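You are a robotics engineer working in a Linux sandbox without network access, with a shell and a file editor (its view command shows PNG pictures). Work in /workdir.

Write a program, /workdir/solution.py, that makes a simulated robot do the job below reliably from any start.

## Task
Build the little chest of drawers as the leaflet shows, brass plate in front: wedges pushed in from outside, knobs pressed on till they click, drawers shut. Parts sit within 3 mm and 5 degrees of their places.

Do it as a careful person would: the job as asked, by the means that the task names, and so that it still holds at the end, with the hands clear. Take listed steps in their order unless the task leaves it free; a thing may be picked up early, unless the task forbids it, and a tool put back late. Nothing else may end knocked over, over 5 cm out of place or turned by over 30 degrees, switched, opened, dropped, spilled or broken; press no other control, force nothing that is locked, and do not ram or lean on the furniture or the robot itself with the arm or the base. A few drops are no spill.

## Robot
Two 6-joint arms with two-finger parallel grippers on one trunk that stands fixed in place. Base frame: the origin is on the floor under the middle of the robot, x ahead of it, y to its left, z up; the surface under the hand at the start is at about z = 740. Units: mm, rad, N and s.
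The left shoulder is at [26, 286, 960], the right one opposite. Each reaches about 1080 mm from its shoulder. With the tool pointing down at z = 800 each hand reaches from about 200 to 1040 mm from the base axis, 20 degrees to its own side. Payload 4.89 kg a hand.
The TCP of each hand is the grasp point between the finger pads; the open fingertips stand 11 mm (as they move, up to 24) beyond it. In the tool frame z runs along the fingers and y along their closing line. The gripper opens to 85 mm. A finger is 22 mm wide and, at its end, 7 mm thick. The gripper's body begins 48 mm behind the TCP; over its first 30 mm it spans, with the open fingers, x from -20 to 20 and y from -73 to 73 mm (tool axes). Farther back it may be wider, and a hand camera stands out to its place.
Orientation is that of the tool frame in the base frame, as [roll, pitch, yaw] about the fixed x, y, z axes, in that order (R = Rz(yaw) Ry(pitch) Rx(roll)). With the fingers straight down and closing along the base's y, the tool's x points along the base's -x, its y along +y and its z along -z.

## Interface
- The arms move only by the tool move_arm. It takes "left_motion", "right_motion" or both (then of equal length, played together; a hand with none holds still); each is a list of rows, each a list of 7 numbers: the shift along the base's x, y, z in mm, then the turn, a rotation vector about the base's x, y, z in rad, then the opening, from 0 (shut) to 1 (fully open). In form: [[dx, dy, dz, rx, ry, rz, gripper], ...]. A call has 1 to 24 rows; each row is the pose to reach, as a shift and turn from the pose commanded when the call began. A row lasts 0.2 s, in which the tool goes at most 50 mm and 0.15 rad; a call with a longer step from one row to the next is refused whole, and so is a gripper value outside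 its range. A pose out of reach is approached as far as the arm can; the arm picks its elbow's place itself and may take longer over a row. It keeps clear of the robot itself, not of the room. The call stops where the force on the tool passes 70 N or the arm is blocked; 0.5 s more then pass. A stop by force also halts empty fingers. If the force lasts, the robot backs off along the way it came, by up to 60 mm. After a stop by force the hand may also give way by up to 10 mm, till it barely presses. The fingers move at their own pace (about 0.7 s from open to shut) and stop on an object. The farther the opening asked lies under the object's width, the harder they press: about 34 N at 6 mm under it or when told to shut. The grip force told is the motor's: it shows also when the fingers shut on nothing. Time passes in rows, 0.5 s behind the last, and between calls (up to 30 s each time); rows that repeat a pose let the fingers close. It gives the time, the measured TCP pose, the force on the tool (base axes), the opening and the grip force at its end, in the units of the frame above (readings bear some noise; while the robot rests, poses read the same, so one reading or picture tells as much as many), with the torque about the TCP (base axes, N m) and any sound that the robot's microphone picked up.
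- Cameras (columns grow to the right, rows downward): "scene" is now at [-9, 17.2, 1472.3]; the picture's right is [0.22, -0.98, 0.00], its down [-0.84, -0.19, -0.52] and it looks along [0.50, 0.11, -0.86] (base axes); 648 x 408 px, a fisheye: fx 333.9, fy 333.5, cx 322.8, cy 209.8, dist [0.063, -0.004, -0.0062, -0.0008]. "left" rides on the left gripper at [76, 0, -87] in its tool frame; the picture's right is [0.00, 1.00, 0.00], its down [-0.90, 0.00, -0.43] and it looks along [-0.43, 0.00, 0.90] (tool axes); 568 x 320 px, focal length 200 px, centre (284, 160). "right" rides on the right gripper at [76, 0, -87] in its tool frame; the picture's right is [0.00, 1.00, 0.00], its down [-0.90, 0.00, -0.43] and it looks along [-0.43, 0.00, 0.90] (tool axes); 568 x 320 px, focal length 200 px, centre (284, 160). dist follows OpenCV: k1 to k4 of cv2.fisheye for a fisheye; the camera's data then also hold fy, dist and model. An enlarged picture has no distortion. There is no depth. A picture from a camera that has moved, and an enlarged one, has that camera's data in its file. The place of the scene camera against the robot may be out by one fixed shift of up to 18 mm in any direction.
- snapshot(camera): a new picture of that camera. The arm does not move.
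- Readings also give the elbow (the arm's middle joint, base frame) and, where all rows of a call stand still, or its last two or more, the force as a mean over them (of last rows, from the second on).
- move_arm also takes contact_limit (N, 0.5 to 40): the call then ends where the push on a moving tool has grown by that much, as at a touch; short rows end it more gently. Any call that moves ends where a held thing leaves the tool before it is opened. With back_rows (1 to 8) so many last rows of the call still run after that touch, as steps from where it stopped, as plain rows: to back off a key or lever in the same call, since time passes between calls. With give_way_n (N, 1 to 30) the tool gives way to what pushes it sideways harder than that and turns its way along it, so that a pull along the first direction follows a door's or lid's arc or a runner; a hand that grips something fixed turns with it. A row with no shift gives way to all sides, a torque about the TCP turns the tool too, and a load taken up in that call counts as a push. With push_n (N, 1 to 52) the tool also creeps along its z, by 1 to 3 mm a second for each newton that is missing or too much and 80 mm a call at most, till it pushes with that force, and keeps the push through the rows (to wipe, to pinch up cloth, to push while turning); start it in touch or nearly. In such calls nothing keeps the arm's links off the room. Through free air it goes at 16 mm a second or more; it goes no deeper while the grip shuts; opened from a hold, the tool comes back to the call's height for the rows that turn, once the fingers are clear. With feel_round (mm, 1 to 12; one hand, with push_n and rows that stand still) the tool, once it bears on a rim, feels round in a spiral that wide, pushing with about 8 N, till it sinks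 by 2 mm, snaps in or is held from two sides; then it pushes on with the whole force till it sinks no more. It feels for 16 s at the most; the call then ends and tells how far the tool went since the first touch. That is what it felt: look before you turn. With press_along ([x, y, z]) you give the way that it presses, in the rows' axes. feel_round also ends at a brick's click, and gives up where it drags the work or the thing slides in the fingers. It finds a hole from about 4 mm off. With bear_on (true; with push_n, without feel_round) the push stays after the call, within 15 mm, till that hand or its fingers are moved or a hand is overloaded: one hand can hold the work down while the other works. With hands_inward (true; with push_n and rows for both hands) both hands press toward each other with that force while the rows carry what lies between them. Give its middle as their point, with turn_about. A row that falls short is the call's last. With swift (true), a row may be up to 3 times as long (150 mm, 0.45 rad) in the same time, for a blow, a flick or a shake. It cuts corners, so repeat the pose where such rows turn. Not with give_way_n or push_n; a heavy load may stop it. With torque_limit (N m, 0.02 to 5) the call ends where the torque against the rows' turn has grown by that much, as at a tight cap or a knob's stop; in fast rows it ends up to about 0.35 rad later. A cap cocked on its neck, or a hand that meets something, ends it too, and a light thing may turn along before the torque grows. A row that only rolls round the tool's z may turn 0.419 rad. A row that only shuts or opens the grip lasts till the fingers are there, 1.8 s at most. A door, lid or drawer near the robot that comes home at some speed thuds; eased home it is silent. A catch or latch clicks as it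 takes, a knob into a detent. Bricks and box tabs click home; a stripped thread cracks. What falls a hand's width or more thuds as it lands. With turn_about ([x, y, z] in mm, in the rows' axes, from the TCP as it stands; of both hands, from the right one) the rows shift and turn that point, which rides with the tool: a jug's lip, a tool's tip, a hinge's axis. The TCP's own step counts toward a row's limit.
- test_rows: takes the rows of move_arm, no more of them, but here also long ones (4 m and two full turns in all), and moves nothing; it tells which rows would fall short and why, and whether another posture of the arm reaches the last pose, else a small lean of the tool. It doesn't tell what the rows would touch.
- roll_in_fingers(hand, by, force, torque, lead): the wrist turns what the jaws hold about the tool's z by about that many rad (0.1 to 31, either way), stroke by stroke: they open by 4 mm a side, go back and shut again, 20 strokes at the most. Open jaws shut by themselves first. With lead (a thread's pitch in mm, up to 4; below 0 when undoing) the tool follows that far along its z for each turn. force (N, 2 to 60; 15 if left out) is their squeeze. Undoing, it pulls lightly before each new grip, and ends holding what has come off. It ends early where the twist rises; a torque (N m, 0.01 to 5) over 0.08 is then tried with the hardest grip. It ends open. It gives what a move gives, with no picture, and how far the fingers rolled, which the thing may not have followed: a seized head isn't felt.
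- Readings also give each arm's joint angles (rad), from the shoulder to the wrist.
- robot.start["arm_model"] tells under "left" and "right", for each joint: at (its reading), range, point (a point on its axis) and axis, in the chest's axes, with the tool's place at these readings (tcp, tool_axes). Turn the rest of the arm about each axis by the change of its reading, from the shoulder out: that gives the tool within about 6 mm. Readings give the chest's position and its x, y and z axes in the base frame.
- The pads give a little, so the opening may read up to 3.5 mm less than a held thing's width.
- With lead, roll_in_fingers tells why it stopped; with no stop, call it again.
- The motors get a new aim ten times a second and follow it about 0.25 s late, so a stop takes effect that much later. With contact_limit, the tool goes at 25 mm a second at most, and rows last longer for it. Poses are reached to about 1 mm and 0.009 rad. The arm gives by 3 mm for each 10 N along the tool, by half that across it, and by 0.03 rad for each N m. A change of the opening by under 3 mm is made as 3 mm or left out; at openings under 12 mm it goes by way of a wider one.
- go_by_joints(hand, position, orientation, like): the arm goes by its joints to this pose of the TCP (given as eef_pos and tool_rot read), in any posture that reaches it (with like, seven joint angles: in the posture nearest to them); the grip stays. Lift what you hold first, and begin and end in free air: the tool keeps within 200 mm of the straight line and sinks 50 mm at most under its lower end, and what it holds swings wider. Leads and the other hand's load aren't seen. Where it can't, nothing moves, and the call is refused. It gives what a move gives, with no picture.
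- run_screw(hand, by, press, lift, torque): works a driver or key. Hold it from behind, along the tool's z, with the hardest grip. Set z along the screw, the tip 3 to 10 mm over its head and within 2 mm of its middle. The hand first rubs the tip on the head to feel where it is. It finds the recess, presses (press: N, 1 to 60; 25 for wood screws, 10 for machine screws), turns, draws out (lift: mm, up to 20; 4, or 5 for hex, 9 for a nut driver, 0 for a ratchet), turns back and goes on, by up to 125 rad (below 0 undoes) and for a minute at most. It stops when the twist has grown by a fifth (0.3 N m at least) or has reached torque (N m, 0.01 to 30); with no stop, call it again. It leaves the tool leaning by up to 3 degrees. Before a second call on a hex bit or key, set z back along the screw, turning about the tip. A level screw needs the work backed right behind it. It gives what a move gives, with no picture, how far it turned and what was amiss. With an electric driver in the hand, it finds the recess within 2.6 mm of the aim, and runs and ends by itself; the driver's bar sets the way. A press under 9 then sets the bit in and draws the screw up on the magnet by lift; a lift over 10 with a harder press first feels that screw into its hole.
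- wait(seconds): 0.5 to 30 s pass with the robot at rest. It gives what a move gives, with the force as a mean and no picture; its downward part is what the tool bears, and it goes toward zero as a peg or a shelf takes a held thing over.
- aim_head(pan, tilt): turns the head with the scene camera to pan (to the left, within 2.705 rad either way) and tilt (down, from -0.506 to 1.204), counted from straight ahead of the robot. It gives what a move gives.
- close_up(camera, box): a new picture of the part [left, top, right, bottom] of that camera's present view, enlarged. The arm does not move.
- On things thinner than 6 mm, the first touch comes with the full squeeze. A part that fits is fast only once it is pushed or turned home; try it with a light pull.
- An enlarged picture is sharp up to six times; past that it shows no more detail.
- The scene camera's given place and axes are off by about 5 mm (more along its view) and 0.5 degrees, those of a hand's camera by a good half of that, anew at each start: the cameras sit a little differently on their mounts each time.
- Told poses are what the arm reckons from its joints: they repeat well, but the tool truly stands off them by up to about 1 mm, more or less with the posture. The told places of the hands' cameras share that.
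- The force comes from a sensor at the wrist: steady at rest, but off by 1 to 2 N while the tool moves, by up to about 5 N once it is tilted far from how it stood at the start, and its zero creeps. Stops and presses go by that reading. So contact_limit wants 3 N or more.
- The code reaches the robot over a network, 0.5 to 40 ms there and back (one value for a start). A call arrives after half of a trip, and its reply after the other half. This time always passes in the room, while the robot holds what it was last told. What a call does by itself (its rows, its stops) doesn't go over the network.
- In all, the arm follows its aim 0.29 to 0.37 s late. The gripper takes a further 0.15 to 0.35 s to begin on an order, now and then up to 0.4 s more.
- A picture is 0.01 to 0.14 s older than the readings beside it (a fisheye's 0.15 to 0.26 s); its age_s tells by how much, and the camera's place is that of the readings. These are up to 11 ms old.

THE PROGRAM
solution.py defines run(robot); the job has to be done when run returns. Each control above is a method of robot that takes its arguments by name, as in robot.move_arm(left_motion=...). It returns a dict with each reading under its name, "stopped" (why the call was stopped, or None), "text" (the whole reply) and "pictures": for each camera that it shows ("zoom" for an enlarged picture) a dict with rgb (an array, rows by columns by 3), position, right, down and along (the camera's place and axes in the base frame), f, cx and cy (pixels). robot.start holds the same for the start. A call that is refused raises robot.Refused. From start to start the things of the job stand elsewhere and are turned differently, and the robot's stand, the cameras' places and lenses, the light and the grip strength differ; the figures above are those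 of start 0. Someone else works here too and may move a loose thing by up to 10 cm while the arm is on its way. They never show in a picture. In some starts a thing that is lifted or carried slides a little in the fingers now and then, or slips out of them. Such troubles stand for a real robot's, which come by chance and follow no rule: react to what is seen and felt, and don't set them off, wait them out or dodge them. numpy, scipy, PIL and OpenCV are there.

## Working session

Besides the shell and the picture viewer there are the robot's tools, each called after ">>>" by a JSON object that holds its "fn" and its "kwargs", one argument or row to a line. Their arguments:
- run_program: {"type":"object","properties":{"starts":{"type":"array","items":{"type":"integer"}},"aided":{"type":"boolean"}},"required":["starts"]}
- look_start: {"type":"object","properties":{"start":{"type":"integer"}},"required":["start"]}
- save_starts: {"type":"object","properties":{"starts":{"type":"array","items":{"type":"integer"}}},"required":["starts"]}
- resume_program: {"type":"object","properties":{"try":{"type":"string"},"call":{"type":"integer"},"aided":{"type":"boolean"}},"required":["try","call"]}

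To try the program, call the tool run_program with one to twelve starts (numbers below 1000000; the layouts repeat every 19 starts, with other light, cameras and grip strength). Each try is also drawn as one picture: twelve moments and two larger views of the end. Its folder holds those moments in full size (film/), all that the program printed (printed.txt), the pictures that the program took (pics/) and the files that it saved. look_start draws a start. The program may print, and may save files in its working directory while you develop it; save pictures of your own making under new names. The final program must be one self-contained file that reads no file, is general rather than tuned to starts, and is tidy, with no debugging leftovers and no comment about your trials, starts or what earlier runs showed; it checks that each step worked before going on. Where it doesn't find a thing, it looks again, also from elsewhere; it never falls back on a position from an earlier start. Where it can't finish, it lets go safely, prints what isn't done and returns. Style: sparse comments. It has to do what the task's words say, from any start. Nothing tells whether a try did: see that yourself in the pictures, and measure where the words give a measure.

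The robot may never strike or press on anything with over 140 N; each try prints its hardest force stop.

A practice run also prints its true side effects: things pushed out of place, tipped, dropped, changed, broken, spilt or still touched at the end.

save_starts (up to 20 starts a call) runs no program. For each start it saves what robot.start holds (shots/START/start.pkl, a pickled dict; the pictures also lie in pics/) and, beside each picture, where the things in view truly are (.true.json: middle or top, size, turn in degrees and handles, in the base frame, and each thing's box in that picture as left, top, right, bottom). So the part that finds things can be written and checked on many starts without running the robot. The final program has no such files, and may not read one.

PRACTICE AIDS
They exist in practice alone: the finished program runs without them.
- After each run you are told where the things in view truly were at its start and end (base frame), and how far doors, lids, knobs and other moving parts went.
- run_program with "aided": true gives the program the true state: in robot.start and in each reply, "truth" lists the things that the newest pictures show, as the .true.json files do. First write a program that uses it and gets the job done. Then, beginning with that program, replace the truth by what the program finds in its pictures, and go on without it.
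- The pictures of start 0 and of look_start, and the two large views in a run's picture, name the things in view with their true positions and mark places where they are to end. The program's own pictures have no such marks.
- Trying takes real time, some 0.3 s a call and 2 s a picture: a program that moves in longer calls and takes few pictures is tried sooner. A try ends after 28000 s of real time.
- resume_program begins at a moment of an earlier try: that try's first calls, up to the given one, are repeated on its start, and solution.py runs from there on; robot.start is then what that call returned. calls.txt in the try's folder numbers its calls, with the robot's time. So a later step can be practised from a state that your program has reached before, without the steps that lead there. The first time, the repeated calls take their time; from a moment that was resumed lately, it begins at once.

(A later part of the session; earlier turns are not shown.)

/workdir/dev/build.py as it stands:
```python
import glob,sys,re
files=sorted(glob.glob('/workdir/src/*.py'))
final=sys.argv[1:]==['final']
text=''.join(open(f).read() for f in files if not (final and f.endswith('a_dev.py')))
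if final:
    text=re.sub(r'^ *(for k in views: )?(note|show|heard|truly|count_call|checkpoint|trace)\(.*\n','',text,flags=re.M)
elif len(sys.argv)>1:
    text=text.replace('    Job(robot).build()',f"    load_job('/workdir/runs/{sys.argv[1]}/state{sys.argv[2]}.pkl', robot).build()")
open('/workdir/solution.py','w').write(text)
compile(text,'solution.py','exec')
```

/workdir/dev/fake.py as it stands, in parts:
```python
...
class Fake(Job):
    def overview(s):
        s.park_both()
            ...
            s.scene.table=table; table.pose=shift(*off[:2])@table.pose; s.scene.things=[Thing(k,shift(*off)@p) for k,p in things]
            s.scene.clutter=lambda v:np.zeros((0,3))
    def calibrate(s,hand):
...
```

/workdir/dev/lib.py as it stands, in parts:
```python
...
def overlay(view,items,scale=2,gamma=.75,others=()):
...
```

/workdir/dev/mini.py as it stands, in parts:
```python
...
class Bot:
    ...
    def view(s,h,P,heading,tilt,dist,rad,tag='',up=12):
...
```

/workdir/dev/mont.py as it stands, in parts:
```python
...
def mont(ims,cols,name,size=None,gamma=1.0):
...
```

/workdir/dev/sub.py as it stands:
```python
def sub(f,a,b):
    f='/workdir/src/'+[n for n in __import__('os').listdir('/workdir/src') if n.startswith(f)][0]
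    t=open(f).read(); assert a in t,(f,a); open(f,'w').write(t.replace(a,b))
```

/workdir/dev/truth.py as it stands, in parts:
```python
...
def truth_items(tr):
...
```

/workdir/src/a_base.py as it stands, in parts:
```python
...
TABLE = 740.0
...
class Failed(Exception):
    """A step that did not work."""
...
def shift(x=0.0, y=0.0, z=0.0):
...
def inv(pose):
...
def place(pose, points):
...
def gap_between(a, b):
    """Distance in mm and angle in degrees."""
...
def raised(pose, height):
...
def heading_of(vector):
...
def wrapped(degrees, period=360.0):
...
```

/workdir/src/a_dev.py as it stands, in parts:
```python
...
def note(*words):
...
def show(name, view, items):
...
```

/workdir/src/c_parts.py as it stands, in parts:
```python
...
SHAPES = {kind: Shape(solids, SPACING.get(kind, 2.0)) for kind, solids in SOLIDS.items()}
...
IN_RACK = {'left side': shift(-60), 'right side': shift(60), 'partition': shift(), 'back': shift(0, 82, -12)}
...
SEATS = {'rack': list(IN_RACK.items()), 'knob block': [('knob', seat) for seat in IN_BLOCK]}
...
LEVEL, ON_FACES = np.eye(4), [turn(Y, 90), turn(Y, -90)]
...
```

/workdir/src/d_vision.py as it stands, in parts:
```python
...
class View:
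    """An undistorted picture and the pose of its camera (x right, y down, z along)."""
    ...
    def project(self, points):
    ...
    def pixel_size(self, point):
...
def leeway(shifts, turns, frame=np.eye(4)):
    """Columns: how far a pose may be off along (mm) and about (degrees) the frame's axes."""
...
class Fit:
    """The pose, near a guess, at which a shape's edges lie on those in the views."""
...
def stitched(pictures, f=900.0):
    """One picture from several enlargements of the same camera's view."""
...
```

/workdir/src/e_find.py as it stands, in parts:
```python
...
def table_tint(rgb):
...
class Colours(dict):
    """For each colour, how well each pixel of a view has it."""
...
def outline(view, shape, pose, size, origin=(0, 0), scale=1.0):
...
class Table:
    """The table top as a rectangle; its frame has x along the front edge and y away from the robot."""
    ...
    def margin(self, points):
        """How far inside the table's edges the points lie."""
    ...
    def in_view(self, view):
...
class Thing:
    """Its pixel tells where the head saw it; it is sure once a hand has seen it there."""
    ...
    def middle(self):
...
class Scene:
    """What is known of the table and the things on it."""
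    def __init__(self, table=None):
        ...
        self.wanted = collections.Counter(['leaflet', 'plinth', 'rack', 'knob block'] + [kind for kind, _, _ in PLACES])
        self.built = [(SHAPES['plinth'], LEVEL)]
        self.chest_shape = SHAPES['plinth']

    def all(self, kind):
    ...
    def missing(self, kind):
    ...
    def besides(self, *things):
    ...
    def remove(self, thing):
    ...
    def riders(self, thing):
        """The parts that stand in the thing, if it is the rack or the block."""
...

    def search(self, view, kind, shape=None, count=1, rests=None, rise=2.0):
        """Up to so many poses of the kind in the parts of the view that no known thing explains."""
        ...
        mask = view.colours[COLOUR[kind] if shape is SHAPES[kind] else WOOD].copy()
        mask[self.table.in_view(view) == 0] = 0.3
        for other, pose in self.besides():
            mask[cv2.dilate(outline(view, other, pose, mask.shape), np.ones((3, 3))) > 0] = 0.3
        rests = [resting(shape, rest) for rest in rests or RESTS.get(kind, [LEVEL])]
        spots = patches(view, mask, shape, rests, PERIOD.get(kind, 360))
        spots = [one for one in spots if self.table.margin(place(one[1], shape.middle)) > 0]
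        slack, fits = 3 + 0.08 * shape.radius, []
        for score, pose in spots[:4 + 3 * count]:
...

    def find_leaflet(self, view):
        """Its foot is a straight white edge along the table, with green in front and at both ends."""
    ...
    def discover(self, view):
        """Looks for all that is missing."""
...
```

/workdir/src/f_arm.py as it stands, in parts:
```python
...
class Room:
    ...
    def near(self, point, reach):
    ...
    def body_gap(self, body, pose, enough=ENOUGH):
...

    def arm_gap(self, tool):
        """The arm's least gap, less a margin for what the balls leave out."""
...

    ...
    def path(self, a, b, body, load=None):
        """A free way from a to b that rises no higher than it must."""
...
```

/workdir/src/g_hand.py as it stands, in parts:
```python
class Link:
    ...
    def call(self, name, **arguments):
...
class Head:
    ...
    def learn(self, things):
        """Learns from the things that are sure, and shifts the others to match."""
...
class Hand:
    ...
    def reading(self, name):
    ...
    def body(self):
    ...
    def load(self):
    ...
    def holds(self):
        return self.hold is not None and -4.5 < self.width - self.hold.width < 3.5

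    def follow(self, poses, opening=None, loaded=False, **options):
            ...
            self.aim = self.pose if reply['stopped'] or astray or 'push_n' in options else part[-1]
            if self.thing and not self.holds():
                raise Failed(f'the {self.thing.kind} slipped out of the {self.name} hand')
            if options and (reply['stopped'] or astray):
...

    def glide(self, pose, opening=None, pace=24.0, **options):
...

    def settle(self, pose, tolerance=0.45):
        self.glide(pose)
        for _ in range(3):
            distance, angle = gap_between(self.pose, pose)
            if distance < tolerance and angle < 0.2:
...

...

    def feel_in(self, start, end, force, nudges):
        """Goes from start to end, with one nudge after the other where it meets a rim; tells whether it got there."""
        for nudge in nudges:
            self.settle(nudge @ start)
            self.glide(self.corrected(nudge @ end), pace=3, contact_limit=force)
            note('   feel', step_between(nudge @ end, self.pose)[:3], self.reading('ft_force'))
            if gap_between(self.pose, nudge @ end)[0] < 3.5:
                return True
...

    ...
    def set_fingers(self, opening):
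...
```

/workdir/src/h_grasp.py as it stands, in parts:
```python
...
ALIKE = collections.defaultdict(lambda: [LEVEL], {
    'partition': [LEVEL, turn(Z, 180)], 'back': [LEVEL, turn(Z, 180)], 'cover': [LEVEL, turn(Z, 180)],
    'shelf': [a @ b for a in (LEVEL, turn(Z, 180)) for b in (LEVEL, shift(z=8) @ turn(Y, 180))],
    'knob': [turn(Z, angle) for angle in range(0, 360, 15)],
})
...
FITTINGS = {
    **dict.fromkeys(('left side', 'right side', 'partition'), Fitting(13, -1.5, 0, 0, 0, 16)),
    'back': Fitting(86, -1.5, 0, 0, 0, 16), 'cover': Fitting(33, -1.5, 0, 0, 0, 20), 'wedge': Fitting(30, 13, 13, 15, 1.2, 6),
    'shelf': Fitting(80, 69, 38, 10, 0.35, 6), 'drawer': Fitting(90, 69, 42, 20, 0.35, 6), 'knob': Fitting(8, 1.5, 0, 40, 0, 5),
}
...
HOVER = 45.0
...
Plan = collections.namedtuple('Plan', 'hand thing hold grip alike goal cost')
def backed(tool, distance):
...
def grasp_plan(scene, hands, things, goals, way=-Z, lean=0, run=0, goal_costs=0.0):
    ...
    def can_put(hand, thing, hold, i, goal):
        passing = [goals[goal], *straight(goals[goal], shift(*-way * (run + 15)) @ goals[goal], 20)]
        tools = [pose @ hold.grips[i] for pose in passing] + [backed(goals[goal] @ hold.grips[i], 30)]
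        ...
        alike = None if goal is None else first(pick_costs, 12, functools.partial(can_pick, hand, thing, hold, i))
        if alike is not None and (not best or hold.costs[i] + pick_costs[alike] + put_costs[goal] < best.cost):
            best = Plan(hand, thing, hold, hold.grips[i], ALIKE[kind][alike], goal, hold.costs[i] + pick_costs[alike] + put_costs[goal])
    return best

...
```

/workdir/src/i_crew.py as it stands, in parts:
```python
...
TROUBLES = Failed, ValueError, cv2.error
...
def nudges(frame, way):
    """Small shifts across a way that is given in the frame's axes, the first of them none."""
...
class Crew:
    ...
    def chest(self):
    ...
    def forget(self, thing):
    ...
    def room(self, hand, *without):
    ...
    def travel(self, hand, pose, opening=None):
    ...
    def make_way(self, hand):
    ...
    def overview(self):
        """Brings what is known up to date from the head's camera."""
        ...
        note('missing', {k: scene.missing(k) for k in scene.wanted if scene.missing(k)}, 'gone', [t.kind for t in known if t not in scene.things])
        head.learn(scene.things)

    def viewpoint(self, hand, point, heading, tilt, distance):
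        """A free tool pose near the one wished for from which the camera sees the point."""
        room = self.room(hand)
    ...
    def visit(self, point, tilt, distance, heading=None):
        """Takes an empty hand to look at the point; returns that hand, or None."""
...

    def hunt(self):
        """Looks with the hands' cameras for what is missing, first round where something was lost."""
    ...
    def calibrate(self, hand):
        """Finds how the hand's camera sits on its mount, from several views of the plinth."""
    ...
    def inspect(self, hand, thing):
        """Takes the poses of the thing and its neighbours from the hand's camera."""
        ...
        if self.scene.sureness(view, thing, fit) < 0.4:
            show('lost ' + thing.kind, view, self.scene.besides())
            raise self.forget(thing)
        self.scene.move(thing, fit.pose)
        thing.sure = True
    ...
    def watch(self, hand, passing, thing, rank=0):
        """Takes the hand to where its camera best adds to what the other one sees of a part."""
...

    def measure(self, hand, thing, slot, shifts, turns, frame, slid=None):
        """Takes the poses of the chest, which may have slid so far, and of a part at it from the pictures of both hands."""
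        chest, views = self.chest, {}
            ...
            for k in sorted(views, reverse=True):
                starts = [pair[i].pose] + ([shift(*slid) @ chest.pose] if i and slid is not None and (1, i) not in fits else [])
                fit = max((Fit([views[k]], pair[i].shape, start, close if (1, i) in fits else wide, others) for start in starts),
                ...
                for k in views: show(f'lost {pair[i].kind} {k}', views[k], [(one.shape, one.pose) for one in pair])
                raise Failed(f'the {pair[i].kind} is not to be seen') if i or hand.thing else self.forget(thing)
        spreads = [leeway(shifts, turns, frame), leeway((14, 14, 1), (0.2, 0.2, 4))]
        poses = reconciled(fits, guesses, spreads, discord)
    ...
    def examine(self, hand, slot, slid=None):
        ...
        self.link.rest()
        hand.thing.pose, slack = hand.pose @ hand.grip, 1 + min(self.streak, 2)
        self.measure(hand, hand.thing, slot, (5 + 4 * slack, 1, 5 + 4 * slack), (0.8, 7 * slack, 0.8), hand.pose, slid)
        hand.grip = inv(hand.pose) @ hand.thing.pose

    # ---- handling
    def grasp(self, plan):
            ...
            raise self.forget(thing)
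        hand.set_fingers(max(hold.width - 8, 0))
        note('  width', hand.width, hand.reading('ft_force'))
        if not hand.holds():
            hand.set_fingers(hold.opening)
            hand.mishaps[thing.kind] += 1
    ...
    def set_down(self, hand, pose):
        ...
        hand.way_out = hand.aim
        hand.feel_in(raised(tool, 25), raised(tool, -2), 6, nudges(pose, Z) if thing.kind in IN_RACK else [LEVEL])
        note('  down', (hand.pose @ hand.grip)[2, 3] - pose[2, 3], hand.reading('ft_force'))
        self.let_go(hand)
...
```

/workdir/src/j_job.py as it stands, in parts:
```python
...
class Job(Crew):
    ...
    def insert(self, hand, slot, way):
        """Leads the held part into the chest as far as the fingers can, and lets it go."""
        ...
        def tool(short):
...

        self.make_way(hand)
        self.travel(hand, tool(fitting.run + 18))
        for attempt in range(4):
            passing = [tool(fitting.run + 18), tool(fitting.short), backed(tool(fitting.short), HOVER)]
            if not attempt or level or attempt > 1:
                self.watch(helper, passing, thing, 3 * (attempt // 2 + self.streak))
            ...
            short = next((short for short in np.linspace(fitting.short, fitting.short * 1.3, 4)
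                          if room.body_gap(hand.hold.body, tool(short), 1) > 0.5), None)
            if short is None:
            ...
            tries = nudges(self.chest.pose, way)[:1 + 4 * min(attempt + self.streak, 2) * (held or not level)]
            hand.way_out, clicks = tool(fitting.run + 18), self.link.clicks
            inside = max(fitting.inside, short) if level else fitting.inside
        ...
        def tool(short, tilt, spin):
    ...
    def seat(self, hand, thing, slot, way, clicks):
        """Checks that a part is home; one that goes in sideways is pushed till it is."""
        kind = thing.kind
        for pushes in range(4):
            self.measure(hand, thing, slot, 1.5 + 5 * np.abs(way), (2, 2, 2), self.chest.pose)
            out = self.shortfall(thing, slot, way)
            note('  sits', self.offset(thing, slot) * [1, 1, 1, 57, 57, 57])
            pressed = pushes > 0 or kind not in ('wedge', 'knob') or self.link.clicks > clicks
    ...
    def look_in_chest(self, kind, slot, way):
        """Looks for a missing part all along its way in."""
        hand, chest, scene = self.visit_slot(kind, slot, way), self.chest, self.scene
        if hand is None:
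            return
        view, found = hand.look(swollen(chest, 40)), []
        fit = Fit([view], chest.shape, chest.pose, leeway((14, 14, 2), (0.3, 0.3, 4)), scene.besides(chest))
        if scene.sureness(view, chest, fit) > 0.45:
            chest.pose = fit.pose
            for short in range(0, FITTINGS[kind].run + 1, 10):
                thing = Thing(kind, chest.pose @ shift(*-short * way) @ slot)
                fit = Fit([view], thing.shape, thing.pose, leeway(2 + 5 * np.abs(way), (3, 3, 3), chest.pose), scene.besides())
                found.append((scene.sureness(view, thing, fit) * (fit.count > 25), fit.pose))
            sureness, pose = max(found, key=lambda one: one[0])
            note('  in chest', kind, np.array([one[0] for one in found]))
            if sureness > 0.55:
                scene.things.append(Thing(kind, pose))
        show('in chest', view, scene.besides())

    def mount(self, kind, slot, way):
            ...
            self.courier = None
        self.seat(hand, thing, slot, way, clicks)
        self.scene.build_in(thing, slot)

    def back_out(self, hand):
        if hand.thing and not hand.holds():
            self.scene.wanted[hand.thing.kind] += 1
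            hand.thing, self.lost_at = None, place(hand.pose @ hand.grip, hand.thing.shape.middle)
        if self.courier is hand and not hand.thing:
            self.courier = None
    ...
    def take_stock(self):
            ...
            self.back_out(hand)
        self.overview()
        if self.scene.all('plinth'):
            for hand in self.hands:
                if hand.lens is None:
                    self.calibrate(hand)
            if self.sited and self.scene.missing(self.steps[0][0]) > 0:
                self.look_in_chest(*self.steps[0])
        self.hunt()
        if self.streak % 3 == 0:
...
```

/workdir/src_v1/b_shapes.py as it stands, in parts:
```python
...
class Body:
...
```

```bash
cd /workdir && ls dev && cp -r src src_v2 && cat > /tmp/ed1.py <<'E'
import sys; sys.path.insert(0,'dev')
from sub import sub
# ---- finding
sub('e_', """        self.built = [(SHAPES['plinth'], LEVEL)]
""", """        self.built, self.mirages = [(SHAPES['plinth'], LEVEL)], []
""")
sub('e_', """        mask[self.table.in_view(view) == 0] = 0.3
        for other, pose in self.besides():
            mask[cv2.dilate(outline(view, other, pose, mask.shape), np.ones((3, 3))) > 0] = 0.3
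""", """        known = np.zeros(mask.shape, bool)
        for other, pose in self.besides():
            known |= cv2.dilate(outline(view, other, pose, mask.shape), np.ones((3, 3))) > 0
        mask[known | (self.table.in_view(view) == 0)] = 0.3
""")
sub('e_', """        spots = [one for one in spots if self.table.margin(place(one[1], shape.middle)) > 0]
""", """        ground = known | (view.colours['green'] > 0.2)
        spots = [one for one in spots if self.likely(view, Thing(kind, one[1], shape), ground)]
""")
sub('e_', """    def search(self, view, kind,""", """    def likely(self, view, thing, ground):
        \"\"\"Whether the thing would lie on the table, amid the view's ground, and not where it was twice sought in vain.\"\"\"
        inside = outline(view, thing.shape, thing.pose, ground.shape)
        width = int(np.clip(5 / view.pixel_size(thing.middle), 3, 15))
        around = cv2.dilate(inside, np.ones((4 * width + 1,) * 2, np.uint8)) > cv2.dilate(inside, np.ones((2 * width + 1,) * 2, np.uint8))
        in_vain = sum(kind == thing.kind and np.linalg.norm(spot - thing.middle) < 15 for kind, spot in self.mirages)
        return self.table.margin(thing.middle) > 10 and ground[around].sum() > 0.55 * around.sum() and in_vain < 2

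    def search(self, view, kind,""")
# ---- room
sub('f_', """    def arm_gap(self, tool):""", """    def tightness(self, body, pose):
        \"\"\"A cost that grows as the body comes near to the things.\"\"\"
        back = inv(pose).astype(np.float32)
        points = back[:3, :3] @ self.near(place(pose, body.middle), body.radius + 6) + back[:3, 3:]
        return 1.5 * np.exp(1 - body.gap_to(points, 6) / 1.5)

    def arm_gap(self, tool):""")
# ---- hand
sub('g_', """        return self.hold is not None and -4.5 < self.width - self.hold.width < 3.5
""", """        return self.width > 2.5
""")
sub('g_', """            if self.thing and not self.holds():
""", """            if self.thing and (not self.holds() or 'left the tool' in (reply['stopped'] or '')):
""")
sub('g_', """    def settle(self, pose, tolerance=0.45):
        self.glide(pose)
        for _ in range(3):
""", """    def settle(self, pose, tolerance=0.45, **options):
        if self.glide(pose, **options):
            raise Failed(f'the {self.name} hand met something on its way')
        for _ in range(3):
""")
sub('g_', """    def feel_in(self, start, end, force, nudges):
        \"\"\"Goes from start to end, with one nudge after the other where it meets a rim; tells whether it got there.\"\"\"
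        for nudge in nudges:
            self.settle(nudge @ start)
""", """    def feel_in(self, start, end, force, nudges, tolerance=3.5):
        \"\"\"Goes from start to end, with one nudge after the other where it meets a rim; tells whether it got there.\"\"\"
        for k, nudge in enumerate(nudges):
            self.settle(nudge @ start, **({} if k else {'contact_limit': 10}))
""")
sub('g_', "nudge @ end)[0] < 3.5:", "nudge @ end)[0] < tolerance:")
# ---- plan
sub('h_', "shift(*-way * (run + 15))", "shift(*-way * (run + 20))")
sub('h_', """        if alike is not None and (not best or hold.costs[i] + pick_costs[alike] + put_costs[goal] < best.cost):
            best = Plan(hand, thing, hold, hold.grips[i], ALIKE[kind][alike], goal, hold.costs[i] + pick_costs[alike] + put_costs[goal])
""", """        if alike is not None:
            ends = thing.pose @ ALIKE[kind][alike], goals[goal]
            cost = hold.costs[i] + pick_costs[alike] + put_costs[goal] + sum(
                room(hand, thing, *scene.riders(thing)).tightness(hold.body, end @ hold.grips[i]) for end in ends)
            if not best or cost < best.cost:
                best = Plan(hand, thing, hold, hold.grips[i], ALIKE[kind][alike], goal, cost)
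""")
# ---- crew
sub('i_', """        \"\"\"Brings what is known up to date from the head's camera.\"\"\"""", """        \"\"\"Brings what is known up to date from the head's camera; returns the things found anew.\"\"\"""")
sub('i_', """        head.learn(scene.things)

    def viewpoint""", """        head.learn(scene.things)
        return [thing for thing in scene.things if thing not in known]

    def viewpoint""")
sub('i_', """    def hunt(self):""", """    def confirm(self, thing):
        \"\"\"Keeps a thing that the head has found only if a hand sees it too.\"\"\"
        hand = self.visit(thing.middle, 5, 240 + thing.shape.radius)
        if hand is None:
            self.scene.things.remove(thing)
        else:
            with contextlib.suppress(Failed):
                self.inspect(hand, thing)

    def hunt(self):""")
sub('i_', """            show('lost ' + thing.kind, view, self.scene.besides())
""", """            show('lost ' + thing.kind, view, self.scene.besides())
            self.scene.mirages.append((thing.kind, thing.middle))
""")
sub('i_', """    def measure(self, hand, thing, slot, shifts, turns, frame, slid=None):
        \"\"\"Takes the poses of the chest, which may have slid so far, and of a part at it from the pictures of both hands.\"\"\"""",
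"""    def measure(self, hand, thing, slot, shifts, turns, frame, slides=(None, None)):
        \"\"\"Takes the poses of a part and of the chest, either of which may have slid so far, from the pictures of both hands.\"\"\"""")
sub('i_', """[shift(*slid) @ chest.pose] if i and slid is not None and (1, i) not in fits else [])""", """[] if slides[i] is None or (1, i) in fits else [shift(*slides[i]) @ pair[i].pose])""")
sub('i_', """                raise Failed(f'the {pair[i].kind} is not to be seen') if i or hand.thing else self.forget(thing)
""", """                raise Failed(f'the {pair[i].kind} is not to be seen')
""")
sub('i_', """        hand.thing.pose, slack = hand.pose @ hand.grip, 1 + min(self.streak, 2)
        self.measure(hand, hand.thing, slot, (5 + 4 * slack, 1, 5 + 4 * slack), (0.8, 7 * slack, 0.8), hand.pose, slid)
        hand.grip = inv(hand.pose) @ hand.thing.pose
""", """        thing, slack = hand.thing, 1 + min(self.streak, 2)
        for slides in ((-12 * Z, slid), (None, None), (None, None)):
            before = thing.pose = hand.pose @ hand.grip
            self.measure(hand, thing, slot, (5 + 4 * slack, 1, 5 + 4 * slack), (0.8, 7 * slack, 0.8), hand.pose, slides)
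            hand.grip = inv(hand.pose) @ thing.pose
            if np.all(np.array(gap_between(before, thing.pose)) < 4):
                return
""")
sub('i_', """        hand.set_fingers(max(hold.width - 8, 0))
        note('  width', hand.width, hand.reading('ft_force'))
        if not hand.holds():
""", """        hand.set_fingers(0)
        note('  width', hand.width, hand.reading('ft_force'))
        if not hand.holds() or not -4.5 < hand.width - hold.width < 3.5:
""")
sub('i_', """        hand.feel_in(raised(tool, 25), raised(tool, -2), 6, nudges(pose, Z) if thing.kind in IN_RACK else [LEVEL])
""", """        in_seat = any(kind == thing.kind and gap_between(holder.pose @ seat, pose)[0] < 10
                      for holder in self.scene.things for kind, seat in SEATS.get(holder.kind, []))
        hand.feel_in(raised(tool, 25), raised(tool, -2), 6, nudges(pose, Z) if in_seat else [LEVEL], 6.5)
""")
# ---- job
sub('j_', """        self.make_way(hand)
        self.travel(hand, tool(fitting.run + 18))
        for attempt in range(4):
            passing = [tool(fitting.run + 18), tool(fitting.short), backed(tool(fitting.short), HOVER)]
""", """        away = fitting.run + (18 if level else 25)
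        self.make_way(hand)
        self.travel(hand, tool(away))
        for attempt in range(4):
            passing = [tool(away), tool(fitting.short), backed(tool(fitting.short), HOVER)]
""")
sub('j_', """if room.body_gap(hand.hold.body, tool(short), 1) > 0.5), None)""", """if room.body_gap(hand.hold.body, tool(short), 1) > 0), None)""")
sub('j_', "hand.way_out, clicks = tool(fitting.run + 18), self.link.clicks", "hand.way_out, clicks = tool(away), self.link.clicks")
sub('j_', """        for pushes in range(4):
            self.measure(""", """        for pushes in range(4):
            if pushes or kind == 'knob':
                self.watch(self.other(hand), [], thing)
            self.measure(""")
sub('j_', """        if hand is None:
            return
        view, found""", """        if hand is None:
            raise Failed(f'no hand can look for the {kind} in the chest')
        view, found""")
sub('j_', """        if scene.sureness(view, chest, fit) > 0.45:
            chest.pose = fit.pose
            for short in range(0, FITTINGS[kind].run + 1, 10):
                thing = Thing(kind, chest.pose @ shift(*-short * way) @ slot)
                fit = Fit([view], thing.shape, thing.pose, leeway(2 + 5 * np.abs(way), (3, 3, 3), chest.pose), scene.besides())
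                found.append((scene.sureness(view, thing, fit) * (fit.count > 25), fit.pose))
            sureness, pose = max(found, key=lambda one: one[0])
            note('  in chest', kind, np.array([one[0] for one in found]))
            if sureness > 0.55:
                scene.things.append(Thing(kind, pose))
""", """        if scene.sureness(view, chest, fit) < 0.4:
            raise Failed('the chest is not to be seen')
        chest.pose = fit.pose
        for short in range(0, FITTINGS[kind].run + 1, 10):
            thing = Thing(kind, chest.pose @ shift(*-short * way) @ slot)
            fit = Fit([view], thing.shape, thing.pose, leeway(2 + 5 * np.abs(way), (3, 3, 3), chest.pose), scene.besides())
            found.append((scene.sureness(view, thing, fit) * (fit.count > 25), fit.pose))
        sureness, pose = max(found, key=lambda one: one[0])
        note('  in chest', kind, np.array([one[0] for one in found]))
        if sureness > 0.5:
            scene.things.append(Thing(kind, pose))
""")
sub('j_', """        self.seat(hand, thing, slot, way, clicks)
""", """        try:
            self.seat(hand, thing, slot, way, clicks)
        except TROUBLES:
            self.forget(thing)
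            raise
""")
sub('j_', """    def back_out(self, hand):
        if hand.thing and not hand.holds():
""", """    def back_out(self, hand):
        if hand.thing:
            self.link.call('wait', seconds=1.0)
        if hand.thing and not hand.holds():
""")
sub('j_', """        self.overview()
        if self.scene.all('plinth'):
            for hand in self.hands:
                if hand.lens is None:
                    self.calibrate(hand)
            if self.sited and self.scene.missing(self.steps[0][0]) > 0:
                self.look_in_chest(*self.steps[0])
""", """        found = self.overview()
        if self.scene.all('plinth'):
            for hand in self.hands:
                if hand.lens is None:
                    self.calibrate(hand)
        if self.sited:
            for thing in found:
                if thing.kind != 'leaflet' and not thing.sure:
                    self.confirm(thing)
            if self.scene.all('plinth') and self.scene.missing(self.steps[0][0]) > 0:
                self.look_in_chest(*self.steps[0])
""")
E
python3 /tmp/ed1.py && python3 dev/build.py && grep -ln 'data/scene' dev/*.py
```

```text
build.py
fake.py
lib.py
mini.py
mont.py
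off_left0.pkl
off_right0.pkl
ortho.py
sub.py
t1.py
t10.py
t11.py
t12.py
t13.py
t14.py
t15.py
t16.py
t17.py
t18.py
t19.py
t2.py
t20.py
t21.py
t3.py
t4.py
t5.py
t6.py
t7.py
t8.py
t9.py
truth.py
dev/fake.py
dev/t11.py
dev/t15.py
dev/t18.py
dev/t9.py
```

```bash
cd /workdir && cat dev/t9.py; echo ------; cat dev/t18.py | head -40; echo; cat dev/truth.py; ls shots data
```

```text
from lib import *
import lib
from truth import truth_items
ims=[]
lib.NOTES=len(sys.argv)==2
for s in map(int,sys.argv[1:]):
    d=pickle.load(open(f'data/survey{s}.pkl','rb'))
    t=time.time()
    pic=stitched(d['pics'][1:],800)
    v=View(pic); v.colours=Colours(v,table_tint(v.rgb))
    S=Scene(); S.table=Table(v,v.colours['green'])
    S.find_leaflet(v)
    pl=S.search(v,'plinth',rise=15)[0]
    pl=Fit([v],SHAPES['plinth'],pl,leeway((30,30,30),(0,0,2)),search=False).pose
    dz=758-pl[2,3]
    v.pose=raised(v.pose,dz)
    S=Scene(); S.table=Table(v,v.colours['green'])
    S.discover(v)
    tr=truth_items(d['truth'])
    off=[p for k,p in tr if k=='plinth'][0][:3,3]-S.all('plinth')[0].pose[:3,3]
    errs=[]
    for k,p in tr:
        c=S.all(k)
        if not c: errs.append(k+' none'); continue
        th=min(c,key=lambda th:np.linalg.norm(th.middle+off-place(p,th.shape.middle)))
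        e=np.linalg.norm(th.middle+off-place(p,th.shape.middle)); a=wrapped(heading_of(th.pose[:3,0])-heading_of(p[:3,0]),{'shelf':180,'cover':180,'knob':1}.get(k,360))
        if e>6 or abs(a)>4: errs.append(f'{k} {e:.0f} {a:.0f}')
    print(s,'dz',round(dz,1),off,'missing',{k:S.missing(k) for k in S.wanted if S.missing(k)},errs,round(time.time()-t,1),flush=True)
    ims.append(overlay(v,S.besides(),1)[200:1050,400:1450])
    pickle.dump((S.table,[(t.kind,t.pose) for t in S.things],off),open(f'data/scene{s}.pkl','wb'))
mont(ims,1 if len(ims)==1 else 3,'pics/det.png',None if len(ims)==1 else 640)
------
from lib import *
ims=[]
for s in (4,10,12,14,16,18):
    table,things,off=pickle.load(open(f'data/scene{s}.pkl','rb'))
    c=[p for k,p in things if k=='knob block'][0][:3,3]
    im=np.zeros((500,500,3),np.uint8)
    for k,p in things:
        for q in place(p,SHAPES[k].points): cv2.circle(im,(int(250-(q[1]-c[1])*2.2),int(250-(q[0]-c[0])*2.2)),0,(255,255,255) if k!='knob' else (0,255,255),-1)
    cv2.putText(im,f'{s} {c.round()}',(10,30),0,.8,(255,255,0),2); ims.append(im)
    print(s,[(p[:3,3].round(),p[2,2].round(2)) for k,p in things if k=='knob'])
mont(ims,3,'pics/m.png',500)

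from lib import *
NAMES={'chest plinth':('plinth',9),'left chest side':('left side',-50),'right chest side':('right side',-50),'chest partition':('partition',-33.5),'chest backboard':('back',-38.5),'chest shelf':('shelf',-4),'chest cover board':('cover',-17),'tusk wedge':('wedge',-7),'small drawer':('drawer',-18),'drawer knob':('knob',-5)}
def truth_items(tr):
    out=[]
    for t in tr:
        if t['name'] in NAMES:
            k,dz=NAMES[t['name']]; T=shift(*t['centre'])@turn(Z,t['yaw'])
            if k=='knob' and t['tilt']>45: T=T@turn(X,90)
            out.append((k,T@shift(z=dz)))
    return out
data:
plans.txt
scene0.pkl
scene1.pkl
scene10.pkl
scene11.pkl
scene12.pkl
scene13.pkl
scene14.pkl
scene15.pkl
scene16.pkl
scene17.pkl
scene18.pkl
scene2.pkl
scene3.pkl
scene4.pkl
scene5.pkl
scene6.pkl
scene7.pkl
scene8.pkl
scene9.pkl
survey0.pkl
survey1.pkl
survey10.pkl
survey11.pkl
survey12.pkl
survey13.pkl
survey14.pkl
survey15.pkl
survey16.pkl
survey17.pkl
survey18.pkl
survey2.pkl
survey3.pkl
survey4.pkl
survey5.pkl
survey6.pkl
survey7.pkl
survey8.pkl
survey9.pkl

shots:
0
1
10
11
12
13
14
15
16
17
18
2
3
4
5
6
7
8
9
```

```bash
cd /workdir && cat > dev/t22.py <<'E'
import sys; sys.path.insert(0,'dev')
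from lib import *
import lib
from truth import truth_items
lib.NOTES=False
for s in map(int,sys.argv[1:]):
    d=pickle.load(open(f'data/survey{s}.pkl','rb'))
    t=time.time()
    v=View(stitched(d['pics'][1:],900)); v.colours=Colours(v,table_tint(v.rgb))
    S=Scene(Table(v)); S.find_leaflet(v)
    pl=S.search(v,'plinth',rise=15)[0]
    pl=Fit([v],SHAPES['plinth'],pl,leeway((30,30,30),(0,0,2)),search=False).pose
    dz=758-pl[2,3]; v.pose=raised(v.pose,dz)
    S=Scene(Table(v)); S.discover(v)
    tr=truth_items(d['truth'])
    off=[p for k,p in tr if k=='plinth'][0][:3,3]-S.all('plinth')[0].pose[:3,3]
    errs=[]
    for k,p in tr:
        c=S.all(k)
        if not c: errs.append(k+' none'); continue
        th=min(c,key=lambda th:np.linalg.norm(th.middle+off-place(p,th.shape.middle)))
        e=np.linalg.norm(th.middle+off-place(p,th.shape.middle)); a=wrapped(heading_of(th.pose[:3,0])-heading_of(p[:3,0]),{'shelf':180,'cover':180,'knob':1}.get(k,360))
        if e>6 or abs(a)>4: errs.append(f'{k} {e:.0f} {a:.0f}')
    miss={k:S.missing(k) for k in S.wanted if S.missing(k)}
    # phantoms: ask for one more of each
    n=len(S.things); mm=min(S.table.margin(t.middle) for t in S.things)
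    for k in ('wedge','knob','drawer','shelf','back','partition','left side','cover'): S.wanted[k]+=1
    S.discover(v)
    print(s,'missing',miss,errs,'margin',round(mm),'phantoms',[(t.kind,t.middle.round()) for t in S.things[n:]],round(time.time()-t,1),flush=True)
E
(timeout 560 python3 dev/t22.py 0 1 2 3 4 5 6 7 8 9 > /tmp/a.txt 2>&1 &) ; timeout 560 python3 dev/t22.py 10 11 12 13 14 15 16 17 18; sleep 20; cat /tmp/a.txt
```

```text
10 missing {} [] margin 44 phantoms [] 36.4
11 missing {} [] margin 41 phantoms [] 32.9
12 missing {} [] margin 32 phantoms [] 33.7
13 missing {} [] margin 38 phantoms [] 18.7
14 missing {} [] margin 57 phantoms [('wedge', array([887., 474., 747.]))] 82.8
15 missing {} [] margin 54 phantoms [] 34.9
16 missing {'knob': 1} [] margin 54 phantoms [] 25.1
17 missing {} [] margin 55 phantoms [] 16.1
18 missing {} [] margin 52 phantoms [('wedge', array([838., 255., 747.]))] 45.3
0 missing {} [] margin 47 phantoms [('wedge', array([891., 384., 747.]))] 63.4
1 missing {} [] margin 49 phantoms [] 34.1
2 missing {} [] margin 52 phantoms [] 17.0
3 missing {} [] margin 57 phantoms [] 15.8
4 missing {} [] margin 47 phantoms [] 41.3
5 missing {} [] margin 54 phantoms [] 37.9
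6 missing {} [] margin 51 phantoms [] 40.0
7 missing {} [] margin 43 phantoms [] 17.8
8 missing {} [] margin 39 phantoms [] 15.0
9 missing {} [] margin 38 phantoms [] 20.1
```

```bash
cd /workdir && cat > dev/t23.py <<'E'
import sys; sys.path.insert(0,'dev')
from lib import *
import lib
s=int(sys.argv[1])
d=pickle.load(open(f'data/survey{s}.pkl','rb'))
v=View(stitched(d['pics'][1:],900)); v.colours=Colours(v,table_tint(v.rgb))
S=Scene(Table(v)); S.find_leaflet(v)
pl=S.search(v,'plinth',rise=15)[0]
pl=Fit([v],SHAPES['plinth'],pl,leeway((30,30,30),(0,0,2)),search=False).pose
dz=758-pl[2,3]; v.pose=raised(v.pose,dz)
old=Scene.likely
def likely(self,view,thing,ground):
    r=old(self,view,thing,ground)
    if thing.kind=='knob': print(thing.middle,r)
    return r
Scene.likely=likely
olds=Scene.sureness
def sure(self,view,thing,fit,others=None):
    r=olds(self,view,thing,fit,others)
    if thing.kind=='knob': print('   s',thing.middle,r,fit.match)
    return r
Scene.sureness=sure
S=Scene(Table(v)); S.discover(v)
c=v.project(S.all('knob block')[0].middle).astype(int)
im=overlay(v,S.besides(),4)[(c[1]-100)*4:(c[1]+100)*4,(c[0]-120)*4:(c[0]+120)*4]
mont([im],1,'pics/m.png',None)
print([t for t in d['truth'] if 'knob' in t['name']])
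E
timeout 300 python3 dev/t23.py 16 | cut -c1-900 | tail -50
```

```text
   s [ 594.83 -249.68  762.66] 0.7344397237409386 0.7344397237409386
   s [ 565.06 -226.06  762.66] 0.008802694922019282 0.20675763054795573
   s [ 618.45 -219.91  762.66] 0.7463720632400112 0.7463720632400112
   s [ 588.68 -196.29  762.66] 0.7895139465707605 0.7895139465707605
[ 538.66 -215.4   746.55] True
[ 545.53 -212.24  746.55] True
[ 541.23 -208.17  746.55] True
[ 537.82 -206.3   746.55] True
[ 532.29 -207.87  746.55] True
[ 532.29 -210.65  746.55] True
   s [ 538.66 -215.4   746.55] 0.38110834104318936 0.47262079812818836
   s [ 545.53 -212.24  746.55] 0.41616163525217487 0.41616163525217487
   s [ 541.23 -208.17  746.55] 0.3827216858296025 0.45867996347474016
   s [ 537.82 -206.3   746.55] 0.3353279922862287 0.3353279922862287
   s [ 532.29 -207.87  746.55] 0.36483954380638434 0.38080659010798484
   s [ 532.29 -210.65  746.55] 0.10425878785955563 0.26956143889650386
[ 537.8  -215.27  747.5 ] True
[ 540.91 -210.49  753.  ] True
[ 540.91 -210.49  753.  ] True
[ 540.04 -210.37  753.  ] True
[ 540.04 -210.37  753.  ] True
[ 540.91 -210.49  753.  ] True
[ 540.91 -210.49  753.  ] True
[ 540.04 -210.37  753.  ] True
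[ 540.04 -210.37  753.  ] True
[ 540.91 -210.49  753.  ] True
[ 540.91 -210.49  753.  ] True
[ 540.91 -210.49  753.  ] True
[ 540.91 -210.49  753.  ] True
[ 546.37 -212.36  747.5 ] True
[ 546.09 -209.82  747.5 ] True
[ 537.81 -208.37  747.5 ] True
[ 540.35 -208.73  747.5 ] True
[ 534.84 -207.53  747.5 ] True
[ 532.27 -209.26  747.5 ] True
   s [ 537.8  -215.27  747.5 ] 0.4491459687293774 0.4491459687293774
   s [ 540.91 -210.49  753.  ] 0.3172325646960408 0.3172325646960408
   s [ 540.91 -210.49  753.  ] 0.3153105384073067 0.3153105384073067
   s [ 540.04 -210.37  753.  ] 0.19423447726733403 0.2787464954545663
   s [ 540.04 -210.37  753.  ] 0.14191490849773905 0.35658469327719394
   s [ 540.91 -210.49  753.  ] 0.22172856357234505 0.35885103673295604
   s [ 540.91 -210.49  753.  ] 0.13259107264827547 0.35216827339666384
[{'name': 'drawer knob', 'centre': [596.0, -205.0, 763.0], 'size': [15.0, 15.0, 26.0], 'yaw': -128.0, 'tilt': 0, 'foot_top_z': [750.0, 776.0]}, {'name': 'drawer knob', 'centre': [626.0, -229.0, 763.0], 'size': [15.0, 15.0, 26.0], 'yaw': -128.0, 'tilt': 0, 'foot_top_z': [750.0, 776.0]}]
```

View /workdir/pics/m.png

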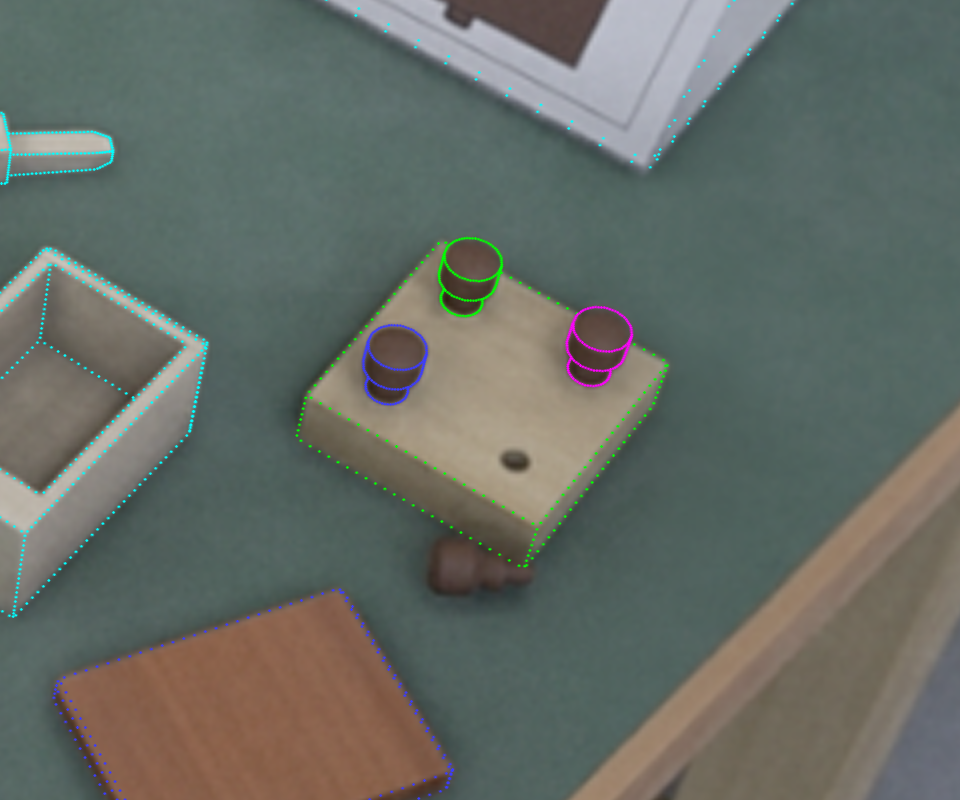

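```bash
cd /workdir && cat > /tmp/ed2.py <<'E'
import sys; sys.path.insert(0,'dev')
from sub import sub
sub('i_', """        spots = sorted(spots[scene.table.margin(spots) > -30], key=lambda spot: np.linalg.norm(spot - (
            (600, 0, TABLE) if self.lost_at is None else self.lost_at)))
        views = [(spot, None) for spot in spots]
        if self.lost_at is not None:
            spot = np.r_[self.lost_at[:2], TABLE]
            views = [(spot, heading + 25 * self.streak) for heading in (-25, -115, 65)] + views
        for spot, heading in views:
""", """        hints = [self.lost_at, *(block.middle for block in scene.all('knob block') if scene.missing('knob')), (600, 0)]
        centre = next(np.r_[hint[:2], TABLE] for hint in hints if hint is not None)
        spots = sorted(spots[scene.table.margin(spots) > -30], key=lambda spot: np.linalg.norm(spot - centre))
        for spot, heading in [(centre, heading + 25 * self.streak) for heading in (-25, -115, 65)] + [(spot, None) for spot in spots]:
""")
E
python3 /tmp/ed2.py && python3 dev/build.py && sed -i "s/            s.scene.clutter=lambda v:np.zeros((0,3))/            s.scene.clutter=lambda v:np.zeros((0,3))\n        return []/" dev/fake.py && (timeout 500 python3 dev/fake.py 16 8 0 > /tmp/a.txt 2>&1 &) ; timeout 500 python3 dev/fake.py 13 10 14; sleep 15; cat /tmp/a.txt
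```

```text
===== 13
    site 5.96 []
    site at [644. 140. 758.] -69.62
The chest is built.
cal4 cal4 plint:l0.4 | left :l0.6 w15 | right:l0.3 w18 | parti:l0.4 w17 | back:l1.1 w24 | cover:l0.2 w23 | wedge:l0.7 w22 s20 p10 w39 | wedge:r0.7 w30 s20 p10 w51 | shelf:l1.3 w14 p42 w12 | shelf:l1.8 w15 p42 w11 | drawe:l0.4 w15 p42 w12 | drawe:l0.4 w15 p42 w12 | drawe:l0.4 w10 p42 w3 | drawe:l0.4 w13 p42 w11 | knob:r2.2 w19 s0 w23 | knob:r2.3 w17 s0 w19 | knob:r2.3 w23 s0 w27 | knob:r2.4 w23 s0 w24
rows 2737 calls 328 cpu 63
===== 10
    site 2.58 []
    site at [668. 116. 758.] -77.33
      rearrange rack inf 1.28 1.89
The chest is built.
cal4 cal4 plint:l0.5 | left :l0.6 w15 | right:l0.5 w16 | parti:l0.5 w16 | rack:l1.9 back:l1.3 w27 | cover:l0.2 w24 | wedge:l0.9 w23 s20 p10 w38 | wedge:r0.8 w27 s20 p10 w48 | shelf:l1.2 w14 p42 w11 | shelf:r1.3 w14 p42 w21 | drawe:l0.4 w16 p42 w11 | drawe:l0.4 w17 p42 w12 | drawe:l0.4 w9 p42 w3 | drawe:l0.4 w14 p42 w11 | knob:l2.8 w11 s0 w9 | knob:r2.3 w18 s0 w19 | knob:r2.3 w24 s0 w25 | knob:r2.4 w24 s0 w24
rows 2713 calls 331 cpu 104
===== 14
    site 5.14 []
    site at [500.  56. 758.] -93.57
      rearrange wedge 4.94 0.62 1.67
      rearrange shelf inf 1.26 1.52
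      rearrange drawer 6.88 0.36 0.83
      rearrange knob block 4.88 0.83 1.01
The chest is built.
cal4 cal4 plint:r0.2 | left :l0.2 w17 | right:l0.2 w17 | parti:l0.2 w15 | back:l0.3 w13 | cover:r0.2 w19 | wedge:l0.7 w26 s20 p10 w42 | wedge:l1.7 wedge:r0.6 w28 s20 p10 w40 | shelf:l1.3 w11 p42 w17 | shelf:l1.5 shelf:l1.3 w14 p42 w17 | drawe:l0.4 w17 p42 w21 | drawe:l0.5 w17 p42 w21 | drawe:l0.9 w6 p42 w6 | drawe:l0.8 drawe:r0.5 w2 p42 w11 | knob :r1.0 knob:l2.0 w14 s0 w13 | knob:r3.7 w11 s0 w14 | knob:r2.3 w17 s0 w20 | knob:r2.4 w16 s0 w20
rows 2975 calls 364 cpu 121
===== 16
    site 6.59 []
    site at [704. 140. 758.] -70.11
      rearrange knob block inf 0.47 0.65
The chest is built.
cal4 cal4 plint:l0.2 | left :l1.9 w10 | right:l0.6 w14 | parti:l0.9 w11 | back:l3.1 w25 | cover:l0.2 w21 | wedge:l0.7 w22 s20 p10 w36 | wedge:l2.5 w9 s20 p10 w47 | shelf:l1.3 w13 p42 w10 | shelf:l1.2 w13 p42 w10 | drawe:l0.4 w13 p42 w10 | drawe:l0.4 w13 p42 w9 | drawe:l0.4 w10 p42 w2 | drawe:l0.4 w12 p42 w9 | knob :r0.7 knob:l3.2 w11 s0 w9 | knob:r2.4 w18 s0 w18 | knob:r2.4 w22 s0 w25 | knob:r2.4 w23 s0 w21
rows 2923 calls 340 cpu 66
===== 8
    site 6.77 []
    site at [656. 128. 758.] -130.26
The chest is built.
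cal4 cal4 plint:l0.2 | left :l1.1 w22 | right:l0.4 w27 | parti:l0.6 w24 | back:l3.2 w21 | cover:l0.2 w15 | wedge:l1.3 w21 s20 p10 w44 | wedge:r0.9 w29 s20 p10 w44 | shelf:l1.2 w13 p42 w18 | shelf:l1.4 w19 p42 w20 | drawe:l0.4 w16 p42 w20 | drawe:l0.4 w19 p42 w24 | drawe:l0.4 w7 p42 w6 | drawe:l0.4 w10 p42 w17 | knob:l2.5 w13 s0 w12 | knob:r2.5 w14 s20 w13 | knob:l2.5 w18 s0 w18 | knob:r2.5 w15 s20 w15
rows 2839 calls 334 cpu 98
===== 0
    site 9.38 ['wedge']
    site at [512.  20. 758.] -94.13
The chest is built.
cal4 cal4 wedge:l0.2 plint:l0.2 | left :l0.2 w18 | right:l0.2 w19 | parti:l0.2 w16 | back:l0.3 w13 | cover:r0.2 w19 | wedge:r1.1 w5 s20 p10 w44 | wedge:r1.4 w28 s20 p10 w44 | shelf:r1.3 w15 p42 w20 | shelf:l1.3 w16 p42 w21 | drawe:l0.4 w18 p42 w22 | drawe:l0.4 w17 p42 w25 | drawe:l0.5 w4 p42 w8 | drawe:r3.0 w7 p42 w10 | knob:r2.3 w13 s0 w15 | knob:r2.3 w11 s0 w13 | knob:r2.4 w18 s0 w20 | knob:r2.5 w19 s0 w19
rows 2852 calls 347 cpu 63
```

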